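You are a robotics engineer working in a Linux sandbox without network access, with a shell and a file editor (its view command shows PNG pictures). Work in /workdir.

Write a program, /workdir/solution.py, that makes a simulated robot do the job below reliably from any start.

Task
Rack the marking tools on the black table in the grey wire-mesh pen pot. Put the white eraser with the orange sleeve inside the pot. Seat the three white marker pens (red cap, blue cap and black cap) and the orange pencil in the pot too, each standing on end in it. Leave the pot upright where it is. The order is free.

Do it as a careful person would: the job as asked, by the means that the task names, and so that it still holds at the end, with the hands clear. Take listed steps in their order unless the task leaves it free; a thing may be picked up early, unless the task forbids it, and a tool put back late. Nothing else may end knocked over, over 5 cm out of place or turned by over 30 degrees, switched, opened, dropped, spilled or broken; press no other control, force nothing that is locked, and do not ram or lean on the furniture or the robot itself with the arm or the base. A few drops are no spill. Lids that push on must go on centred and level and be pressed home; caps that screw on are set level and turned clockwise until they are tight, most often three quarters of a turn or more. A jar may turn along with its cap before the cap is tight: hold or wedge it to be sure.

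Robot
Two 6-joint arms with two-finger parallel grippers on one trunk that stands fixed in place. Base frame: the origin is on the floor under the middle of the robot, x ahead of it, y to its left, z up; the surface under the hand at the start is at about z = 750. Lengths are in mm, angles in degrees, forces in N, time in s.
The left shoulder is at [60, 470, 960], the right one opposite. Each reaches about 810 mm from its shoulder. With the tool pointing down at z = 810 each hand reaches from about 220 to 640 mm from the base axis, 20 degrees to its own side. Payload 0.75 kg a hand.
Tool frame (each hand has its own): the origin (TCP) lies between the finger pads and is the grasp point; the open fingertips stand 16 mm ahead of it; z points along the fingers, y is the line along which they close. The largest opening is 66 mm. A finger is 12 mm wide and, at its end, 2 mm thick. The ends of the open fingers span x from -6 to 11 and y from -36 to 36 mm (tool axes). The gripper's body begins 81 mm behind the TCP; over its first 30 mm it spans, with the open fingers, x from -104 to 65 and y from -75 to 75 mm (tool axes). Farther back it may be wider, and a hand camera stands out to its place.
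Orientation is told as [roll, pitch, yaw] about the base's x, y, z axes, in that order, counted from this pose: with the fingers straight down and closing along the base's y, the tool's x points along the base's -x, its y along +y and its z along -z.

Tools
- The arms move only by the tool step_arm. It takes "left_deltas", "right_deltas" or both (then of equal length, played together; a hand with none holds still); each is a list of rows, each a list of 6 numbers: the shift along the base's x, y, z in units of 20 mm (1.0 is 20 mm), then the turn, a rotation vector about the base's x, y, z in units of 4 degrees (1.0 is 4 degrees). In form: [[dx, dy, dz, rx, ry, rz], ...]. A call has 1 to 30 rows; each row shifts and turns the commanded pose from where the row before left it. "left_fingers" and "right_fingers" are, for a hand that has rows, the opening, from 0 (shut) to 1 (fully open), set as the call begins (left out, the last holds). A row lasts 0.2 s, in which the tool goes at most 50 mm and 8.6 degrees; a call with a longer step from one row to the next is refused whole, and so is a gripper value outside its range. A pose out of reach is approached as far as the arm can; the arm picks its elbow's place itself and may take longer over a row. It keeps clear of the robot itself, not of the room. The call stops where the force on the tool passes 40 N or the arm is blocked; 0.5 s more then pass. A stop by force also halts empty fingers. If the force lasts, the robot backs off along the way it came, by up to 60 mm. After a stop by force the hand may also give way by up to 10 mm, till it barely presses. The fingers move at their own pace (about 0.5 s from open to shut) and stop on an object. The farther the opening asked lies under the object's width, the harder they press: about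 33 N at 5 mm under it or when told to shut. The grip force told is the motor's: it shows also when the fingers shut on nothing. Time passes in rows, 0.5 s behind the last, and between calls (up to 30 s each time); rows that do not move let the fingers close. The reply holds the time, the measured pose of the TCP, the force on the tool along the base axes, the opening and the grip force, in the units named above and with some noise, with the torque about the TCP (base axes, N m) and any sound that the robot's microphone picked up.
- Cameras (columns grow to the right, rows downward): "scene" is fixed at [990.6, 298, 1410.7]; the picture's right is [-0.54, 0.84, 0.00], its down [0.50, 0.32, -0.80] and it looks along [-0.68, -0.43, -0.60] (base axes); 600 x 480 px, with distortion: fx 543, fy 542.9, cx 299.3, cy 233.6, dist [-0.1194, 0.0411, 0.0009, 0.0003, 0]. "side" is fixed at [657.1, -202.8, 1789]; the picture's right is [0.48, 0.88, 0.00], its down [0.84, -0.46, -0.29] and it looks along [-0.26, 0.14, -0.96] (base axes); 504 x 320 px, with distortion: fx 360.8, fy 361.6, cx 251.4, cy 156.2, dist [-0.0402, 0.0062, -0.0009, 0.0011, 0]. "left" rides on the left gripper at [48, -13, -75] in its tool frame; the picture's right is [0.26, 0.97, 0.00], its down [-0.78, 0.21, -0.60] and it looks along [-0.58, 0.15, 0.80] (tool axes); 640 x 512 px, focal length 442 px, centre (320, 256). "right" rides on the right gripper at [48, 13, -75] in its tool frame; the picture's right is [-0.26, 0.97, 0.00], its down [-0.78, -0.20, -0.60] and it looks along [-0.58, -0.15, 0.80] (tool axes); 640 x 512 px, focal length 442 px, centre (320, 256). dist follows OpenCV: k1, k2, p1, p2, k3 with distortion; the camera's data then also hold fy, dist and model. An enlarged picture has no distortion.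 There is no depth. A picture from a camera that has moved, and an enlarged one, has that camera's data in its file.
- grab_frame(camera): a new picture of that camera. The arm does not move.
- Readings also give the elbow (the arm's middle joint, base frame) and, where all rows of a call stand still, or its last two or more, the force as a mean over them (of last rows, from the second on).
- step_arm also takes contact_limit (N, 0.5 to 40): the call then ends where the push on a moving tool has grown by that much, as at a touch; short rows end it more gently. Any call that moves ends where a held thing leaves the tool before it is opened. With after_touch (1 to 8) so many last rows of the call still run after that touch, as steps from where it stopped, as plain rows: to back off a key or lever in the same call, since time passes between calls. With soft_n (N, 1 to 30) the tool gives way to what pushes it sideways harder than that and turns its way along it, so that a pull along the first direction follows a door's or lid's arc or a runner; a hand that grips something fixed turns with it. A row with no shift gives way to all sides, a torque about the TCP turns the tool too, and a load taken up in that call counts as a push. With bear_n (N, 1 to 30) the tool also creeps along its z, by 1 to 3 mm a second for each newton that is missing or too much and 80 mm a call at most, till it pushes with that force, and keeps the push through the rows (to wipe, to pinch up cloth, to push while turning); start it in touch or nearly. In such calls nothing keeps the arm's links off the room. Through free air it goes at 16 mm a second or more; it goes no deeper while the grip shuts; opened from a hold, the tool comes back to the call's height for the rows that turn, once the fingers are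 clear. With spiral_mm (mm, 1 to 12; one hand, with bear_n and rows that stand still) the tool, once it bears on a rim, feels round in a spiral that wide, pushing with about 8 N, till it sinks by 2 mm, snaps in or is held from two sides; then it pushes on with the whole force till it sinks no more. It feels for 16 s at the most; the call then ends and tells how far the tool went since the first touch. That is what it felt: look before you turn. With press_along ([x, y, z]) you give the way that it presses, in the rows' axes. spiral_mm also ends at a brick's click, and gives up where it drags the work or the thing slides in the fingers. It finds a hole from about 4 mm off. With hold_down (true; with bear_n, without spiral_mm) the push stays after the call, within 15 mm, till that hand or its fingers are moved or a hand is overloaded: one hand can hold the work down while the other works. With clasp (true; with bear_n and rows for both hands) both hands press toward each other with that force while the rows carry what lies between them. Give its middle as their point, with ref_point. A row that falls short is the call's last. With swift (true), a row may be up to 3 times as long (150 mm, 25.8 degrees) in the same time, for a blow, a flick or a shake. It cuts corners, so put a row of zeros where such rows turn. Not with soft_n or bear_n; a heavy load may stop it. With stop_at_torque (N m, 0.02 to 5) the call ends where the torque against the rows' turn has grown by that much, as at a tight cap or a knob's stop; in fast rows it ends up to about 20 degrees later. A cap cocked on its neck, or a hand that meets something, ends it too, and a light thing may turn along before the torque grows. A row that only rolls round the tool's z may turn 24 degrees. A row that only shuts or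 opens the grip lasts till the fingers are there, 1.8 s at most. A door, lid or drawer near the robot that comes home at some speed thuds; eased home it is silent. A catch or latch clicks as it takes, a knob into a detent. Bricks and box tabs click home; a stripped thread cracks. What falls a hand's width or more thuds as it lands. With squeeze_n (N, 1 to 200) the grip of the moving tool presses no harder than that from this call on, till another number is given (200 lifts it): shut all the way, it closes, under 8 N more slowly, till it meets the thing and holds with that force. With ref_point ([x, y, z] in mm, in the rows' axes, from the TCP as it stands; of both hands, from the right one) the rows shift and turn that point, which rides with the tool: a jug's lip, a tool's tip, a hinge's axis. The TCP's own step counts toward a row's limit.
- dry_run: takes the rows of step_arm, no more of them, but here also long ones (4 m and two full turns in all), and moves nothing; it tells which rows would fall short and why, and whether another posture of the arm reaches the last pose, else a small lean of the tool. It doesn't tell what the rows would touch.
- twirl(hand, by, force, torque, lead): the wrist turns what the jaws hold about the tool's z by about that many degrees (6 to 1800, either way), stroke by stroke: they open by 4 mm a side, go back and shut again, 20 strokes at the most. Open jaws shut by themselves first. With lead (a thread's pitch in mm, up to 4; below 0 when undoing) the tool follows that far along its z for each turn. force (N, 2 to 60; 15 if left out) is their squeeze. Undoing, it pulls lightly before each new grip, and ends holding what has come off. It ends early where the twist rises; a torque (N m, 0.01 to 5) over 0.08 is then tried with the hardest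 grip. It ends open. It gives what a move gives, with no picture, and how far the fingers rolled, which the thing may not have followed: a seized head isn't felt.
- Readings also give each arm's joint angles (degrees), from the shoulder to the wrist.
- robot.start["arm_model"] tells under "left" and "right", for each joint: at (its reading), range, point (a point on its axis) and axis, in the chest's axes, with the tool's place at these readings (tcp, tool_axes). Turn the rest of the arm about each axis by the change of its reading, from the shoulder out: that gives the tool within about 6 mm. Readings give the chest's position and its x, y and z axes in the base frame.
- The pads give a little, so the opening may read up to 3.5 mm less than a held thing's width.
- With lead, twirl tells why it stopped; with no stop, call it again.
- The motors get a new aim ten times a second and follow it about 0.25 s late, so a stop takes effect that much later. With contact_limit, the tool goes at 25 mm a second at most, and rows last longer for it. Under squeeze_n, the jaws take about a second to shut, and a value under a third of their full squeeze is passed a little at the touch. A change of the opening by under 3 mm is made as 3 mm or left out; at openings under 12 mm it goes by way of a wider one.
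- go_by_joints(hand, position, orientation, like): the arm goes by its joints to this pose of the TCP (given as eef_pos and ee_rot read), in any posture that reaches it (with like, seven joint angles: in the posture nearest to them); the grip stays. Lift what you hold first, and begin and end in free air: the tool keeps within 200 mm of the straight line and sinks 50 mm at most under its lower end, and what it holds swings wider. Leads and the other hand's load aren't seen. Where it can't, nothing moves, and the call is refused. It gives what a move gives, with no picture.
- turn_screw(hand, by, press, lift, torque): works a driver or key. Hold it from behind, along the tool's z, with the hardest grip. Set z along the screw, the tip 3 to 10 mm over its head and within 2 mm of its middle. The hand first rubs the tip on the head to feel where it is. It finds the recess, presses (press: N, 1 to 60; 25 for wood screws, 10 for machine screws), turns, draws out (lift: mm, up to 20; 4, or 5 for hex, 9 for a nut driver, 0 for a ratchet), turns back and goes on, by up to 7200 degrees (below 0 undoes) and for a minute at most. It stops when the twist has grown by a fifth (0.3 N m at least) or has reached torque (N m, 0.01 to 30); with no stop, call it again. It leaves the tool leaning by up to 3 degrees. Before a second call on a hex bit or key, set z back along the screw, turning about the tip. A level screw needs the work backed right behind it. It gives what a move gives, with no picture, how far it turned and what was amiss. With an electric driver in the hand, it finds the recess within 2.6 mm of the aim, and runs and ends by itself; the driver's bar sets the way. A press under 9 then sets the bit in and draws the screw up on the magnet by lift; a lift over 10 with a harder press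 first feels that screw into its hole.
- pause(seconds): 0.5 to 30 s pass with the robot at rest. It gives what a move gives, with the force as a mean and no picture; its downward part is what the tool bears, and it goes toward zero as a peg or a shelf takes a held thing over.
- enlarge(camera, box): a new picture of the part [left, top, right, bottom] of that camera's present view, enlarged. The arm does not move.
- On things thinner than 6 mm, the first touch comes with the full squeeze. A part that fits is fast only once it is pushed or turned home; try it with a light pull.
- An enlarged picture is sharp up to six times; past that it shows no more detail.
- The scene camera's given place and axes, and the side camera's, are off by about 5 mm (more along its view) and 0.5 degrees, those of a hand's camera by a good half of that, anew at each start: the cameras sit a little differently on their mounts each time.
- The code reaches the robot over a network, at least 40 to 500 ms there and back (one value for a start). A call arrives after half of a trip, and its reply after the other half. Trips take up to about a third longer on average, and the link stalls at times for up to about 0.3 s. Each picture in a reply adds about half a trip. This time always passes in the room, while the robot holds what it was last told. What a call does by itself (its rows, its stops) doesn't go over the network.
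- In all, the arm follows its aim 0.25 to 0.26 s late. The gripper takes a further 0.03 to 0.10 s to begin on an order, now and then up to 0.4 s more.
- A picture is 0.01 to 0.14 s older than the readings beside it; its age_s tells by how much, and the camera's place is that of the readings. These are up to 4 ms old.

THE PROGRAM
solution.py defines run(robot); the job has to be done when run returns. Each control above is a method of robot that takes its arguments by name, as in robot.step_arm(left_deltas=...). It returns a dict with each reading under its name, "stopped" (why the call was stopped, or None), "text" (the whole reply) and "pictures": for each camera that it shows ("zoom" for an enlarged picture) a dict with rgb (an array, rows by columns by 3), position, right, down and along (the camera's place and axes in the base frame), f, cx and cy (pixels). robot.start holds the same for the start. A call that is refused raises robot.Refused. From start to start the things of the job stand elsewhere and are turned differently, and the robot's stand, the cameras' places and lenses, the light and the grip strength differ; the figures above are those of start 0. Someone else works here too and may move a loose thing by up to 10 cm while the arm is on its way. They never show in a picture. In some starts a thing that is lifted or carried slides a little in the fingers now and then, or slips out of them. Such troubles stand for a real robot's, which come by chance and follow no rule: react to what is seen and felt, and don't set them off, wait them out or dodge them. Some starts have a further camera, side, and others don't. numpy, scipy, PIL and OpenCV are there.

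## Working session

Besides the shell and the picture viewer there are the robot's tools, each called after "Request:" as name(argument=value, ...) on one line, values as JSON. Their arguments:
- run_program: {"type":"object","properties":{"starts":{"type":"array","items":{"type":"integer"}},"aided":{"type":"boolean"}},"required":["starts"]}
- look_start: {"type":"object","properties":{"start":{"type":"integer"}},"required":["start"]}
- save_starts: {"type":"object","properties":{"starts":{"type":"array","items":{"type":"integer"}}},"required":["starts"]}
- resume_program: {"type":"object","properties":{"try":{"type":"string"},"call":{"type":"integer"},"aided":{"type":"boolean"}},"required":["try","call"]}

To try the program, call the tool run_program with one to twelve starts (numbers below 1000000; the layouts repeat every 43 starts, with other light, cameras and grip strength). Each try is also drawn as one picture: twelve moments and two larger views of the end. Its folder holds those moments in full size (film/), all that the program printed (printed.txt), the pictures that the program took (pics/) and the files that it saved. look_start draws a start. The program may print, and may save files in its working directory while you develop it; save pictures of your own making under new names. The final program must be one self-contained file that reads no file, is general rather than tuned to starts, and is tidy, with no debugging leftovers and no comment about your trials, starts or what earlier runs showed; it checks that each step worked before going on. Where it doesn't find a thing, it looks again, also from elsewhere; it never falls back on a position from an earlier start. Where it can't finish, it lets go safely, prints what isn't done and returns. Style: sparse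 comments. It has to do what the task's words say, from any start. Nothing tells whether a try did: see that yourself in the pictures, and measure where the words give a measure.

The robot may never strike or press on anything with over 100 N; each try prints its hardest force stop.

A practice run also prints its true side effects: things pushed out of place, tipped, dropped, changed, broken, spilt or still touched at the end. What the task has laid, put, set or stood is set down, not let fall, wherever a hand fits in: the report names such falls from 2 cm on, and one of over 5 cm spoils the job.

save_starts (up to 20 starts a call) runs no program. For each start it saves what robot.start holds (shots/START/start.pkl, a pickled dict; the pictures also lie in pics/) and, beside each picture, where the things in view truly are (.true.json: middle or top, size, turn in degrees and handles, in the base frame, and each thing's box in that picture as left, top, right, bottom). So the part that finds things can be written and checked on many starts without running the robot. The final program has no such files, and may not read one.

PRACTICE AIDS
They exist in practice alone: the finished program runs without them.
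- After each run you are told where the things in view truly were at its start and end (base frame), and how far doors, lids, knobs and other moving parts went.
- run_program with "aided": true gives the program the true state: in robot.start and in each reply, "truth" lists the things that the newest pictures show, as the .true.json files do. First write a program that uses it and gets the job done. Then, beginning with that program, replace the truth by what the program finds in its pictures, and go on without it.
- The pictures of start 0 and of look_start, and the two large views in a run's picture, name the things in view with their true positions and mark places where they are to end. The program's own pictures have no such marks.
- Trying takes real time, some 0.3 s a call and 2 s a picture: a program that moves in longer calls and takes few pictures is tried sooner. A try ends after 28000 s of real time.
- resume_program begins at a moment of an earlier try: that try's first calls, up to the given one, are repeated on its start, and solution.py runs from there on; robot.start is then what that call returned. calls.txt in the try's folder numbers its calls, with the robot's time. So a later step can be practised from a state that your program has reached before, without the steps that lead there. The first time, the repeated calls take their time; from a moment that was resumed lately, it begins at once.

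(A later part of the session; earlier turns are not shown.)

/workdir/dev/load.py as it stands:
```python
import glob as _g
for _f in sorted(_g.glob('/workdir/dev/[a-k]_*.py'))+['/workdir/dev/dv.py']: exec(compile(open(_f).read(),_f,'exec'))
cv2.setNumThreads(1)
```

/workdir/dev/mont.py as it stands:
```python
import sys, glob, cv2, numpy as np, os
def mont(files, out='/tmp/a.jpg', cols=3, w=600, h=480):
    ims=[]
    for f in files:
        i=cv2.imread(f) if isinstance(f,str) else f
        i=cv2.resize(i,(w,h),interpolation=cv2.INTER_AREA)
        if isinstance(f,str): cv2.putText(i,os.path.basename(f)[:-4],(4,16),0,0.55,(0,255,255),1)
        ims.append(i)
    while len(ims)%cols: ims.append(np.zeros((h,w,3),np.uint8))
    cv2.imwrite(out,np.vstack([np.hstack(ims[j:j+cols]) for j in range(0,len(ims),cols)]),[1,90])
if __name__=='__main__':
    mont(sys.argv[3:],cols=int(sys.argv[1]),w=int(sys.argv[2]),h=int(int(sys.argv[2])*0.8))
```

```bash
cd /workdir/dev; cat d_search.py c_model.py
```

```text
# ---------------------------------------------------------------- searching the table

AREA_MIDDLE, AREA_HALF = vec(480, 0), vec(350, 680)
HANDY_MIDDLE, HANDY_HALF = vec(465, 0), vec(255, 440)
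CELL = 2.0


def plan_view(view, centre, half, z):
    """The picture laid on the level z, in a box about centre."""
    x, y = (c + np.arange(-int(h / CELL), int(h / CELL) + 1) * CELL for c, h in zip(centre, half))
    points = np.stack(np.broadcast_arrays(x[None], y[:, None], z), -1)
    uv = view.pixels(points)
    zoom = view.scale(np.r_[centre, z]) * CELL
    rgb = cv2.GaussianBlur(view.rgb, (0, 0), min(0.4 * zoom, 2)) if zoom > 1.5 else view.rgb
    seen = view.shows(uv) & ((points - view.pose.p) @ view.pose.R[:, 2] > 30)
    return sample(rgb, uv), seen, points[..., :2]


def pot_places(view, centre, half, count):
    total = 0
    for z, share in ((97.6, 1.0), (10.8, 0.6)):
        rgb, seen, points = plan_view(view, centre, half + 50, TABLE + z)
        level = np.log(rgb.mean(2) + 12)
        thin = cv2.morphologyEx(level, cv2.MORPH_TOPHAT, np.ones((7, 7), np.uint8))
        r = np.hypot(*grid(50, CELL).T).reshape(51, 51)
        ring, beside = np.exp(-((r - 39.3) / 1.8) ** 2), np.exp(-((r - 47) / 2.5) ** 2)
        kernel = (ring / ring.sum() - beside / beside.sum()).astype(np.float32)
        total = total + share * cv2.filter2D(np.minimum(thin, 0.45) * seen, -1, kernel)
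    total, points, out = total[25:-25, 25:-25], points[25:-25, 25:-25], []
    for _ in range(count):
        at = points[np.unravel_index(np.argmax(total), total.shape)]
        out.append(lying("pot", *at, 0))
        total[norm(points - at, axis=-1) < 14] = -9
    return out


class Turned:
    """Plan views turned so that things at one angle lie along their rows."""

    def __init__(self, maps, degrees):
        h, w = maps[0].shape
        c, s = abs(math.cos(rad(degrees))), abs(math.sin(rad(degrees)))
        size = (int(w * c + h * s), int(w * s + h * c))
        self.warp = cv2.getRotationMatrix2D((w / 2, h / 2), degrees, 1)
        self.warp[:, 2] += (size[0] - w) / 2, (size[1] - h) / 2
        self.maps = [cv2.warpAffine(m, self.warp, size, borderMode=cv2.BORDER_REPLICATE) for m in maps]
        self.size, self.means, self.way = (w, h), {}, 1

    def box(self, layer, x, length, width, y=0):
        key = layer, int(length / CELL) | 1, int(width / CELL) | 1
        if key not in self.means:
            self.means[key] = cv2.blur(self.maps[layer], key[1:])
        return np.roll(self.means[key], (-round(y / CELL), -round(self.way * x / CELL)), (0, 1))

    def stripe(self, layer, x, length, width, beside, full):
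        out = np.maximum(self.box(layer, x, length, width, beside), self.box(layer, x, length, width, -beside))
        return np.minimum((self.box(layer, x, length, width) - out) / full, 1)

    def likeness(self, name):
        box, stripe = self.box, self.stripe
        if name == "pencil":
            parts = [stripe(ORANGE, x, 22, 2, 10, 0.6) for x in (-37, -12, 12, 37)]
            beyond = np.maximum(box(ORANGE, 70, 12, 2), box(ORANGE, -62, 12, 2))
            score = 0.5 * np.min(parts, 0) + 0.5 * np.mean(parts, 0) - 0.2 * beyond
        else:
            barrel = np.sort([stripe(WHITE, x, 24, 6, 18, 0.7) for x in (-45, -20, 4)], 0)
            steps = [box(WHITE, on, 14, 6) - box(WHITE, off, 14, 6) for on, off in ((8, 30), (-49, -69))]
            score = 0.3 * barrel[0] + 0.18 * barrel[1] + 0.12 * barrel[2] + 0.4 * np.minimum(np.min(steps, 0), 1)
            cap = stripe(CAPS[name], 44, 38, 6, 18, 1.0 if name == "black marker" else 0.5)
            on_paper = np.min([box(WHITE, x, 24, 6) for x in (-45, -20, 4)], 0) - math.log(BRIGHT)
            score = np.maximum(score, 0.7 * np.minimum(cap, 4 * on_paper))
            if name == "black marker":
                tints = [stripe(layer, x, 34, 6, 18, 0.4) for layer in (RED, BLUE) for x in (44, -85)]
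                score -= 0.5 * np.maximum(np.max(tints, 0), 0)
            else:
                score = np.minimum(0.5 * (score + cap), 2 * cap)
        return cv2.warpAffine(score, self.warp, self.size, flags=cv2.WARP_INVERSE_MAP | cv2.INTER_LINEAR)


def lying_places(view, names, centre, half, count):
    rgb, seen, points = plan_view(view, centre, half + 90, TABLE + 7)
    if not seen.any():
        return {name: [] for name in names}
    stack = layers_of(rgb)
    level = stack[GREY] + 25
    maps = [np.log(stack[WHITE] + 15), np.log(level), *(stack[[RED, BLUE, ORANGE]] / level), -np.log(level)]
    maps = [np.where(seen, m, np.median(m[seen])).astype(np.float32) for m in maps]
    best = {name: (np.full(seen.shape, -9, np.float32), np.zeros(seen.shape)) for name in names}
    for degrees in range(0, 180, 5):
        turned = Turned(maps, degrees)
        for turned.way in (1, -1):
            for name, (top, yaw) in best.items():
                score = turned.likeness(name)
                yaw[score > top] = rad(degrees) + (turned.way < 0) * math.pi
                np.maximum(top, score, out=top)
    out = {name: [] for name in names}
    for name, (top, yaw) in best.items():
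        top, yaw, at = (a[45:-45, 45:-45] for a in (top, yaw, points))
        for _ in range(count):
            k = np.unravel_index(np.argmax(top), top.shape)
            if top[k] > 0.15:
                out[name].append(lying(name, *at[k], yaw[k]))
            offset = np.abs((at - at[k]) @ rot_z(yaw[k])[:2, :2])
            top[(offset[..., 0] < 0.5 * SHAPES[name].length) & (offset[..., 1] < 14)] = -9
    return out


def eraser_places(view, centre, half, count):
    """For each patch of orange, the best few ways in which the eraser may rest there."""
    rgb, seen, points = plan_view(view, centre, half, TABLE + 10)
    stack = layers_of(rgb)
    orange = (stack[ORANGE] / (stack[GREY] + 25) * seen).clip(0, 0.6)
    ground = cv2.morphologyEx(orange, cv2.MORPH_OPEN, np.ones((23, 23)))
    patch = cv2.blur(cv2.erode(orange, np.ones((3, 3))), (7, 7)) - ground
    postures = (np.eye(3), rot_of((math.pi / 2, 0, 0)), rot_y(math.pi / 2), rot_y(-math.pi / 2))
    shifts, out = ((0, 0, 0), (4, 0, 0), (-4, 0, 0), (0, 4, 0), (0, -4, 0)), []
    for _ in range(count):
        k = np.unravel_index(np.argmax(patch), patch.shape)
        near = norm(points - points[k], axis=-1) < 36
        if patch[k] > 0.08:
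            middle = np.average(points[near], 0, np.minimum(orange[near], 0.9 * patch[k]) ** 4)
            ray = vec(*middle, TABLE + 10) - view.pose.p
            out.append([])
            for posture in postures:
                guesses = [resting("eraser", Pose(R=rot_z(yaw) @ posture)) for yaw in np.radians(np.arange(0, 360, 12))]
                sleeves = [guess(vec(-11.5, 0, 0)) for guess in guesses]
                guesses = [guess.moved(view.pose.p + ray * (sleeve[2] - view.pose.p[2]) / ray[2] - sleeve + shift)
                           for guess, sleeve in zip(guesses, sleeves) for shift in shifts]
                out[-1] += sorted(guesses, key=lambda guess: -agreement([view], "eraser", guess, 2.5))[:2]
        patch[near] = -9
    return out


def twin(name, pose):
    """The pose end for end that is easily mistaken for this one."""
    return pose @ Pose(({"black marker": -41.0, "pencil": -1.5, "eraser": -23.0}[name], 0, 0), rot_z(math.pi))


def strip(view, pose, x0, x1, ys, name=None):
    """Colours along lines beside a thing's axis; with its name, only where nothing is in front."""
    side = unit(np.cross(pose.R[:, 0], pose.p - view.pose.p))
    points = pose.p + np.linspace(x0, x1, 12)[None, :, None] * pose.R[:, 0] + ys[:, None, None] * side
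    uv = view.pixels(points)
    seen = view.shows(uv).all(0) & (not name or ~view.blocked(points.mean(0), name))
    return sample(view.rgb, uv)[:, seen] if seen.sum() > 5 else None


def right_way_round(view, name, pose):
    """Positive as far as the view speaks for this pose rather than its twin."""
    marks = []
    for option in (pose, twin(name, pose)):
        if name == "pencil":
            ends = [strip(view, option, *x, np.linspace(-1.5, 1.5, 3), name) for x in ((46, 55), (-56, -49))]
            if any(end is None for end in ends):
                return 0.0
            warmth = [(end[..., 0] - end[..., 2]).mean() / (end.mean() + 25) for end in ends]
            marks.append(4 * (warmth[0] - warmth[1]))
        else:
            cap = strip(view, option, 30, 60, np.arange(-13, 13.1, 1), name)
            if cap is None:
                return 0.0
            level = np.log(cap.mean(2) + 8)
            level -= level.mean(0)
            profile = level.mean(1, keepdims=True)
            marks.append(math.log((profile.std() + 0.02) / ((level - profile).std() + 0.03)))
    return (marks[0] - marks[1]) * (1 - (unit(pose.p - view.pose.p) @ pose.R[:, 0]) ** 2)


def settle(view, name, pose, doubt=0.0):
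    """Fits a thing that rests on the table; doubt is how far off the camera's height may be."""
    tilt = doubt / 2.5
    pose = refine([view], name, pose, spread(6, 6, doubt, tilt, tilt, 0 if name == "pot" else 6))
    return Trace(view, name, pose).match(), pose


def slide(view, name, pose, doubt=0.0):
    """Like settle, but first moves a lying thing along its length, about which its long edges tell nothing."""
    best = settle(view, name, pose, doubt)
    if name == "pot" or on_end(pose):
        return best
    options = [best[1] @ Pose((x, 0, 0)) for x in range(-22, 23, 2) if abs(x) > 2]
    other = settle(view, name, max(options, key=lambda option: agreement([view], name, option, 1.2)), doubt)
    return other if other[0] > best[0] + 0.04 else best


def search(view, names, centre=None, reach=0, doubt=0.0, count=3):
    """For each name, the places on the table where it may be, as (match, pose), best first."""
    centre, half = (AREA_MIDDLE, AREA_HALF) if centre is None else (centre[:2], vec(reach, reach))
    pens = [name for name in names if name not in ("pot", "eraser")]
    places = lying_places(view, pens, centre, half, count) if pens else {}
    for name in pens:
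        if name == "pencil":
            variants = [Pose((x, 0, 0)) for x in (-8, 0, 8)]
        else:
            variants = [Pose(), Pose((88, 0, 0), rot_z(math.pi))]
        places[name] = [[pose @ variant for variant in variants] for pose in places[name]]
    if "pot" in names:
        places["pot"] = [[pose] for pose in pot_places(view, centre, half, count)]
    if "eraser" in names:
        places["eraser"] = eraser_places(view, centre, half + 30, count + 1)
    out = {}
    for name, groups in places.items():
        out[name] = []
        for group in groups:
            fits = [settle(view, name, pose, doubt) for pose in group]
            pose = max(fits, key=lambda entry: entry[0] + 0.07 * (entry[1].R[2, 2] > 0.7))[1]
            match, pose = slide(view, name, pose, doubt)
            if name in ("pencil", "black marker") and right_way_round(view, name, pose) < 0:
                match, pose = settle(view, name, twin(name, pose), doubt)
            remote = (np.abs(pose.p[:2] - HANDY_MIDDLE) - HANDY_HALF).max()
            out[name].append((match - np.clip(remote / 150, 0, 0.2), pose))
        out[name].sort(key=lambda entry: -entry[0])
    return out


def agreement(views, name, pose, tolerance=0.0):
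    """The match over several views, each counting as far as it has the thing in sight."""
    total, weight = 0.0, 0.0
    for view in views:
        trace, reach = Trace(view, name, pose), float(np.clip(tolerance * view.scale(pose.p), 1.5, 7))
        share = min(trace.in_sight(), 0.6)
        total += share * trace.match(reach, 0.8 if reach < 2.5 else 1.6 if reach < 5 else 3.0)
        weight += share
    return total / max(weight, 0.3)


def pursue(views, name, guesses, cov, allowed=lambda pose: True):
    """Tries guessed poses on the views and fits the best few; the first guess is favoured."""
    scores = np.array([agreement(views, name, pose, 2.2) for pose in guesses])
    tips = np.array([pose(np.diag(SHAPES[name].half)[:2]).ravel() for pose in guesses])
    best, k = (-1.0, guesses[0]), 0
    for attempt in range(min(7, len(guesses))):
        pose = refine(views, name, guesses[k], cov)
        score = agreement(views, name, pose)
        if score > best[0] + (0.06 if best[0] > 0 and attempt else 0) and allowed(pose):
            best = (score, pose)
        scores[norm(tips - tips[k], axis=1) < 5] = -9
        k = np.argmax(scores)
    return best


def clutter_of(view, things):
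    """Plan maps of where the table is bare, and of where something bright lies that is none of these things."""
    rgb, seen, points = plan_view(view, AREA_MIDDLE, AREA_HALF, TABLE + 4)
    level = np.log(cv2.GaussianBlur(rgb, (0, 0), 1.0).mean(2) + 15)
    usual = np.median(level[seen & (np.abs(points - (430, 0)) < (150, 400)).all(2)])
    ground = np.minimum(cv2.morphologyEx(level, cv2.MORPH_OPEN, np.ones((31, 31), np.uint8)), usual + 0.35)
    bright = (level - ground > 0.6) & plan_view(view.without(things), AREA_MIDDLE, AREA_HALF, TABLE + 4)[1]
    return seen & ~bright, cv2.morphologyEx(bright.astype(np.uint8), cv2.MORPH_OPEN, np.ones((3, 3))) > 0


class Margin:
    """How far points lie inside the marked part of a plan map."""

    def __init__(self, marked):
        self.depth = CELL * np.minimum(cv2.distanceTransform(marked.astype(np.uint8), cv2.DIST_L2, 3), 99)

    def __call__(self, points):
        return sample(self.depth, (points[..., :2] - AREA_MIDDLE + AREA_HALF) / CELL)


# ---------------------------------------------------------------- shapes
# An outline is a table of rows: point, tangent, outward direction, layer, weight, ridge width.

def outline_rows(points, tangent, outward, layer, weight=1.0, ridge=0.0):
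    rows = np.empty((len(points), 12))
    rows[:, :3], rows[:, 3:6], rows[:, 6:9] = points, tangent, outward
    rows[:, 9:] = layer, weight, ridge
    return rows


class Rod:
    """Round about its x axis. Sides are (from, to, radii, layer), rings (place, radius, way, layer, is an end)."""

    def __init__(self, length, radius, sides, rings):
        self.length, self.radius, self.sides, self.rings = length, radius, sides, rings
        self.rest, self.half = radius, vec(length / 2, radius, radius)
        x = np.linspace(-1, 1, int(length / max(radius, 5)) + 1) * (length / 2 - 0.7 * radius)
        self.balls = np.c_[x, 0 * x, 0 * x, 0 * x + radius]

    def outline(self, eye):
        x = vec(1, 0, 0)
        away = max(math.hypot(eye[1], eye[2]), self.radius + 1)
        front = unit(vec(0, eye[1], eye[2]))
        side = np.cross(x, front)
        out = []
        for s0, s1, r0, r1, layer in self.sides:
            t = np.linspace(0, 1, max(2, int((s1 - s0) / 4)))[:, None]
            s, r = s0 + (s1 - s0) * t, r0 + (r1 - r0) * t
            for sign in (-1, 1):
                n = sign * side * np.sqrt(1 - (r / away) ** 2) + front * r / away
                tangent = x + n * (r1 - r0) / (s1 - s0)
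                out.append(outline_rows(s * x + r * n, tangent, n, layer, 0.4 if layer == DARK else 1))
        for s, r, way, layer, end in self.rings:
            faces_eye = end and (eye[0] - s) * way > 0
            limit = 0.75 * math.acos(r / away * (-1 if faces_eye else 1))
            a = np.linspace(-limit, limit, 7 if r > 5 else 3)[:, None]
            n = (-front if faces_eye else front) * np.cos(a) + side * np.sin(a)
            out.append(outline_rows(s * x + r * n, np.cross(x, n), way * x, layer, 0.4 if layer == DARK else 1))
        return np.vstack(out)


def marker(colour):
    sides = [(-57, 16, 8.55, 8.55, WHITE), (24, 61, 8.9, 8.9, colour), (-66, -61, 8.55, 8.55, colour)]
    rings = [(-59.5, 8.55, -1, WHITE, False), (18.5, 8.55, 1, WHITE, False),
             (-67.5, 8.4, -1, colour, True), (67.3, 7.2, 1, colour, True)]
    if colour != DARK:
        rings.append((21.2, 8.9, -1, colour, False))
    return Rod(135, 9, sides, rings)


def pencil():
    sides = [(-45, 44, 3.75, 3.75, ORANGE), (49, 57, 2.9, 1.5, GREY), (-62.5, -59.5, 3.2, 3.2, GREY)]
    rings = [(-47.5, 3.7, -1, ORANGE, False), (-64, 2.4, -1, GREY, True), (60, 0.9, 1, GREY, False)]
    return Rod(128, 3.6, sides, rings)


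class Eraser:
    length, radius, rest, half = 62, 11, 6, vec(31, 11, 6)
    balls = np.array([(x, y, 0, 6.5) for x in np.linspace(-26, 26, 9) for y in (-5.5, 0, 5.5)])

    # Boxes: from, to, half width, half height, layer, and the ends that belong to them.
    parts = ((-30.3, 7.3, 11.2, 6.1, ORANGE, ()),
             (7.3, 30.8, 10.6, 5.6, WHITE, (1,)),
             (-30.8, -30.3, 10.6, 5.6, WHITE, (-1,)))

    def __init__(self):
        self.edges = []
        for x0, x1, hy, hz, layer, capped in self.parts:
            mid, half, axes = vec((x0 + x1) / 2, 0, 0), vec((x1 - x0) / 2, hy, hz), np.eye(3)
            for k, a, b in itertools.product(np.flatnonzero(half > 2), (-1, 1), (-1, 1)):
                faces = axes[(k + 1) % 3] * a, axes[(k + 2) % 3] * b
                t = np.linspace(-1, 1, int(half[k] / 1.7))[:, None] * (half[k] - 2)
                points = mid + sum(faces) * half + t * axes[k]
                shown = [n[0] in capped if n[0] else half[0] > 2 for n in faces]
                rows = [outline_rows(points, axes[k], n, layer) for n in faces[::-1]]
                self.edges.append((points[0], faces, shown, rows))

    def outline(self, eye):
        out = []
        for point, faces, shown, rows in self.edges:
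            seen = [show and (eye - point) @ n > 0 for n, show in zip(faces, shown)]
            if seen[0] != seen[1]:
                out.append(rows[int(seen[1])])
        return np.vstack(out or rows)


class Pot:
    radius, inner, height, floor, rest = 41, 37.5, 98, 4, 0
    balls = np.array([(*(39.3 * bearing(rad(a))[:2]), z, 2) for a in range(0, 360, 20) for z in (0, 97)])

    def outline(self, eye):
        a = np.linspace(0, 2 * math.pi, 60, endpoint=False)
        n = np.c_[np.cos(a), np.sin(a), 0 * a]
        tangent = np.cross(UP, n)
        return np.vstack([outline_rows(39.3 * n + 97.6 * UP, tangent, n, GREY, 1, 3.0),
                          outline_rows(40.7 * n + 10.8 * UP, tangent, n, GREY, 0.7)])


CAPS = {"red marker": RED, "blue marker": BLUE, "black marker": DARK}
SHAPES = {"pot": Pot(), "eraser": Eraser(), "pencil": pencil(), **{name: marker(cap) for name, cap in CAPS.items()}}
TOOLS = [name for name in SHAPES if name != "pot"]
POT = SHAPES["pot"]
NO_BALL = vec(0, 0, 0, 1)


def placed(balls, pose):
    return np.c_[pose(balls[:, :3]), balls[:, 3]]


def depths(balls, others):
    """How deep each of these balls lies in any of the others."""
    return (balls[:, 3:] + others[:, 3] - cdist(balls[:, :3], others[:, :3])).max(1)


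def lying(name, x, y, yaw):
    return Pose((x, y, TABLE + SHAPES[name].rest), rot_z(yaw))


def resting(name, pose):
    """The nearest pose in which a thing rests on the table."""
    if name != "eraser" and on_end(pose):
        return pose.moved(UP * (TABLE - ends(name, pose)[0][2]))
    if name != "eraser":
        return lying(name, *pose.p[:2], heading(pose.R[:, 0]))
    k = np.argmax(np.abs(pose.R[2]))
    R = rot_of(turn_between(pose.R[:, k] * np.sign(pose.R[2, k]), UP)) @ pose.R
    return Pose((*pose.p[:2], TABLE + Eraser.half[k]), R)


def on_end(pose):
    return abs(pose.R[2, 0]) > 0.7


def ends(name, pose):
    """The lower and the upper end of a thing."""
    half = pose.R[:, 0] * math.copysign(SHAPES[name].length / 2, pose.R[2, 0])
    return pose.p - half, pose.p + half


class Trace:
    """An outline as it falls in a picture."""

    def __init__(self, view, name, pose):
        rows = SHAPES[name].outline(pose.inv()(view.pose.p))
        self.view, self.points = view, rows[:, :3]
        self.layer, self.full = rows[:, 9].astype(int), rows[:, 10].sum()
        world = pose(np.stack([rows[:, :3], rows[:, :3] + 0.2 * rows[:, 3:6], rows[:, :3] + 0.2 * rows[:, 6:9]]))
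        uv, ahead, out = view.pixels(world)
        normal = unit((ahead - uv)[:, ::-1] * (1, -1))
        self.uv, self.normal = uv, normal * np.sign(((out - uv) * normal).sum(1) + 1e-12)[:, None]
        scale = view.scale(world[0])
        self.ridge = rows[:, 11] * scale
        self.weight = rows[:, 10] * (scale < view.f[0] / 21) * ~view.blocked(world[0], name)

    def contrast(self, uv, reach, blur):
        """How much the places uv (points x tries x 2) look like this outline."""
        stack = self.view.layers(blur)
        out = np.zeros(uv.shape[:2], np.float32)
        for layer in np.unique(self.layer):
            k = self.layer == layer
            ridge = self.ridge[k].max() > 0
            step = (self.normal[k] * (np.maximum(0.5 * self.ridge[k] + 0.8 * reach, 1.5)[:, None]
                                      if ridge else reach))[:, None]
            inner, outer = sample(stack[layer], uv[k] - step), sample(stack[layer], uv[k] + step)
            level = sample(stack[GREY], uv[k])
            if ridge:
                out[k] = (level - 0.35 * (inner + outer) - 0.3 * np.maximum(inner, outer)) / (0.2 * level + 10)
            else:
                out[k] = (inner - outer) / (0.25 * level + (8 if layer == DARK else 14))
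        return out

    def votes(self, reach=1.5, blur=0.8):
        """For each point, how far the picture confirms it and how much it counts."""
        inner, outer = (sample(self.view.layers(blur)[WHITE], self.uv + way * reach * self.normal) for way in (-1, 1))
        white_on_white = (self.layer == WHITE) & (outer > BRIGHT) & (inner > 0.45 * outer) & (inner < 1.3 * outer)
        votes = np.tanh(self.contrast(self.uv[:, None], reach, blur))[:, 0]
        return votes, self.view.shows(self.uv) * self.weight * ~white_on_white

    def in_sight(self):
        return (self.view.shows(self.uv) * self.weight).sum() / self.full

    def match(self, reach=1.5, blur=0.8):
        """How well the visible outline is confirmed, its weakest colour counting extra."""
        votes, seen = self.votes(reach, blur)
        parts = [self.layer == layer for layer in np.unique(self.layer) if layer not in (DARK, GREY)]
        parts = [votes[k] @ seen[k] / seen[k].sum() for k in parts if seen[k].sum() > 5]
        whole = votes @ seen / max(seen.sum(), 0.3 * self.full)
        told = seen.sum() / max(self.in_sight() * self.full, 1)
        return (0.6 * whole + 0.4 * min(parts + [whole])) * (0.65 + 0.35 * told)

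    def edges(self, span):
        """Nearest fitting edges within span pixels: model points, picture places, normals, weights."""
        t = np.arange(-span, span + 0.1, 0.5)
        uv = self.uv[:, None] + t[None, :, None] * self.normal[:, None]
        raw = self.contrast(uv, 1.5, 0.8)
        seen = self.view.shows(uv)
        best = np.argmax(np.minimum(raw, 1 + 0.1 * raw) * seen * np.exp(-0.5 * (t / span) ** 2), 1)
        rows = np.arange(len(raw))
        for _ in range(3):
            best = np.clip(best, 1, len(t) - 2)
            best = best + np.argmax(np.stack([raw[rows, best + i] for i in (-1, 0, 1)]), 0) - 1
        ok = (best > 0) & (best < len(t) - 1)
        best = np.clip(best, 1, len(t) - 2)
        a, b, c = (raw[rows, best + i] for i in (-1, 0, 1))
        offset = t[best] + 0.5 * np.clip(0.5 * (a - c) / np.minimum(a - 2 * b + c, -1e-6), -1, 1)
        weight = self.weight * np.clip(b, 0, 1) * ok * seen[rows, best] * (b > 0.15)
        k = weight > 0
        return self.points[k], (self.uv + offset[:, None] * self.normal)[k], self.normal[k], weight[k]


def fit(sights, place, cov, spans, seen_at=None):
    """Fits outlines to edges. A sight is (view, name); place(d) gives their poses for a change d of covariance cov.

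    Returns the change, its new covariance and how far it strains the old one."""
    n = len(cov)
    root = np.linalg.cholesky(cov + 1e-13 * np.eye(n))
    z, H = np.zeros(n), np.eye(n)
    for span in spans:
        poses = place(root @ z)
        found = [Trace(view, name, pose).edges(span) for (view, name), pose in zip(sights, seen_at or poses)]
        twists = np.array([[b.minus(a) for a, b in zip(poses, place(root @ (z + 0.01 * e)))] for e in np.eye(n)]) / 0.01
        for soft in (99, 99, 20, 5, 2) if seen_at else (span / 2, span / 4, span / 8):
            H, g = np.eye(n), z.copy()
            for k, pose in enumerate(place(root @ z)):
                (points, uv, normal, weight), view = found[k], sights[k][0]
                if len(points) < 4:
                    continue
                X = pose(points)
                miss = ((view.pixels(X + np.r_[np.zeros((1, 3)), 0.05 * np.eye(3)][:, None]) - uv) * normal).sum(2)
                slope = (miss[1:] - miss[0]).T / 0.05
                J = np.c_[slope, np.cross(X - pose.p, slope)] @ twists[:, k].T
                noise = np.hypot(0.6, 0.2 * view.scale(X))
                w = weight / (6 * noise ** 2) / (1 + (miss[0] / np.maximum(soft, noise)) ** 2)
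                H += J.T @ (J * w[:, None])
                g += J.T @ (w * miss[0])
            z = z - np.linalg.solve(H, g)
        seen_at = None
    return root @ z, root @ np.linalg.inv(H) @ root.T, z @ z


def refine(views, name, pose, cov, slack=4.0):
    """The pose near this one that fits the views best; slack is how far off it may be, in mm."""
    span = float(np.clip(slack * max(view.scale(pose.p) for view in views), 3, 14))
    d = fit([(view, name) for view in views], lambda d: [pose.moved(d[:3], d[3:])] * len(views),
            cov, (span, span / 2 + 1, 2.5))[0]
    return pose.moved(d[:3], d[3:])


# Cross sections of a finger: tool z, least and greatest x, inner and outer face from the gap's side.
FINGER = np.array([(16, -3, 8, 0, 2), (-30, -20, 18.5, 4.6, 24), (-38, -23, 20.5, 5.4, 26),
                   (-42, -25, 27, 5.8, 27), (-50, -26, 31, 6.6, 27.5), (-56, -22, 29, 7.2, 27.5)])


def finger_corners(section, side, opening):
    z, x0, x1, y0, y1 = section
    return [(x, side * (opening / 2 + y), z) for x in (x0, x1) for y in (y0, y1)]


def hide_fingers(view, tool, opening):
    for side in (-1, 1):
        for a, b in zip(FINGER, FINGER[1:]):
            view.hide(tool(finger_corners(a, side, opening) + finger_corners(b, side, opening)), 5)
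```

```bash
cd /workdir/dev; cat t29.py dv.py; python3 t29.py 023_start228257 69 73 76 79 82 2>&1 | tail -3; grep -l "err \([2-9]\|1[0-9]\)\.[0-9]$" ../runs/0{19,20,21,23}_*/dbg.txt | while read f; do echo $f $(grep -c "err \([2-9]\|1[0-9]\)\.[0-9]$" $f); done
```

```text
exec(open('load.py').read())
run=sys.argv[1]
ims=show(run,[int(c) for c in sys.argv[2:]])
mont(ims,w=640,h=512)
import pickle, json, glob, os, sys, time
np.set_printoptions(precision=1, suppress=True, linewidth=200)
def truth_things(tr, view=None):
    out=[]
    for t in tr:
        n={'pen pot':'pot','eraser':'eraser','orange pencil':'pencil','marker pen':'marker'}.get(t['name'])
        if n: out.append((n,t))
    return out
def start_truth(i):
    s=pickle.load(open(f'/workdir/shots/{i}/start.pkl','rb'))
    v=View(s['pictures']['scene'],'scene'); res={}
    for n,t in truth_things(json.load(open(f'/workdir/shots/{i}/pics/000_scene.true.json'))['things']):
        x,y,_=t['centre']; yaw=rad(t['yaw'])
        if n=='marker':
            P=lying('red marker',x,y,yaw); P=P.moved(P.R[:,1]*-0.0)
            c=np.median(sample(v.rgb,v.pixels(P([[a,b,0] for a in range(30,60,4) for b in (-3,0,3)]))),0)
            res.setdefault('m',[]).append((c,P))
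        else: res[n]=lying(n,x,y,yaw)
    m=res.pop('m'); m.sort(key=lambda a:a[0][0]-a[0][2])
    for n,(c,P) in zip(['blue marker','black marker','red marker'],m): res[n]=P
    return s,res
def draw(view, items, gain=1.0):
    im=np.clip(view.rgb[...,::-1]*gain,0,255).astype(np.uint8).copy()
    im[view.clear<0.5]=im[view.clear<0.5]//2+np.array([40,0,0],np.uint8)
    for it in items:
        name,pose=it[:2]; col=it[2] if len(it)>2 else (0,255,0)
        t=Trace(view,name,pose)
        for u in t.uv[t.weight>0]:
            if np.all(np.abs(u)<3000): cv2.circle(im,(int(round(u[0]*4)),int(round(u[1]*4))),4,col,-1,cv2.LINE_AA,2)
    return im
from mont import mont
def tool_pose(o,h): return Pose(o[h+'_eef_pos'], Rotation.from_euler('xyz',o[h+'_ee_rot'],degrees=True).as_matrix()@DOWN)
def deg6(d): return np.r_[d[:3],np.degrees(d[3:])]
def unplain(o):
    if isinstance(o,tuple) and o and o[0]=='pose': return Pose(o[1],o[2])
    if isinstance(o,dict): return {k:unplain(v) for k,v in o.items()}
    return o
class Dummy: pass
_logs={}
def replay(run, call):
    """Eyes (with belief as before that picture) and the view taken at that call."""
    d=f'/workdir/runs/{run}'
    if run not in _logs: _logs[run]=pickle.load(open(d+'/log.pkl','rb'))
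    e=[e for e in _logs[run] if e['pic'][0]==call][0]
    files=sorted((f for f in glob.glob(d+'/pics/*.png') if not os.path.basename(f).startswith('000_')),key=lambda f:int(os.path.basename(f).split('_')[0]))
    pic=dict(e['pic'][2]); pic['rgb']=cv2.imread(files[e['npic']-1])[...,::-1]
    B=Belief()
    for k,v in unplain(e['belief']).items(): setattr(B,k,copy.deepcopy(v))
    E=Eyes.__new__(Eyes); E.belief=B; E.arms=Dummy(); E.arms.opening=e['opening']; E.racked=list(e['racked']); E.facing=dict(e['facing']); E.ruled_out={n:[] for n in SHAPES}; E.fixed={}; E.sightings={n:[] for n in SHAPES}; E.backgrounds={}
    v=View(pic,e['camera']); v.file=files[e['npic']-1]; v.truth=e['truth']; v.call=call
    E.furnish(v)
    if e['camera'] in HANDS: hide_fingers(v,B.tool(e['camera']),e['opening'][e['camera']])
    return E,v
import copy
def calls_of(run):
    if run not in _logs: _logs[run]=pickle.load(open(f'/workdir/runs/{run}/log.pkl','rb'))
    return [(e['pic'][0],e['camera']) for e in _logs[run]]
def show(run, calls, cols=3, w=520, gain=1.0):
    ims=[]
    for c in calls:
        E,v=replay(run,c); im=draw(v,[(n,E.belief.pose(n)) for n in E.belief.base],gain); im=cv2.resize(im,(640,512)); cv2.putText(im,f'{run[4:]} {c} {v.camera}',(4,20),0,0.7,(0,255,255),2); ims.append(im)
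    return ims
def votes_pic(v,name,P,size=500,label=''):
    t=Trace(v,name,P); votes,seen=t.votes(); H=size/2
    im=v.rgb[...,::-1].astype(np.uint8).copy(); c0=np.clip(t.uv,0,v.size).mean(0); h=min(max(np.ptp(t.uv,axis=0).max()*.8,30),400)
    M=np.array([[H/h,0,H-c0[0]*H/h],[0,H/h,H-c0[1]*H/h]]); im=cv2.warpAffine(im,M,(size,size))
    for u,a,s in zip(t.uv,votes,seen):
        q=M@np.r_[u,1]
        if np.abs(q).max()<3000: cv2.circle(im,(int(q[0]),int(q[1])),3,(255,0,0) if s==0 else (0,int(255*max(a,0)),int(255*min(1,1-a))),-1)
    cv2.putText(im,f'{label} {t.match():.2f}',(4,20),0,0.6,(0,255,255),2)
    return im
../runs/020_start834820/dbg.txt 1
../runs/020_start968127/dbg.txt 1
../runs/021_start259550/dbg.txt 1
../runs/023_start14751/dbg.txt 1
../runs/023_start228257/dbg.txt 57
```

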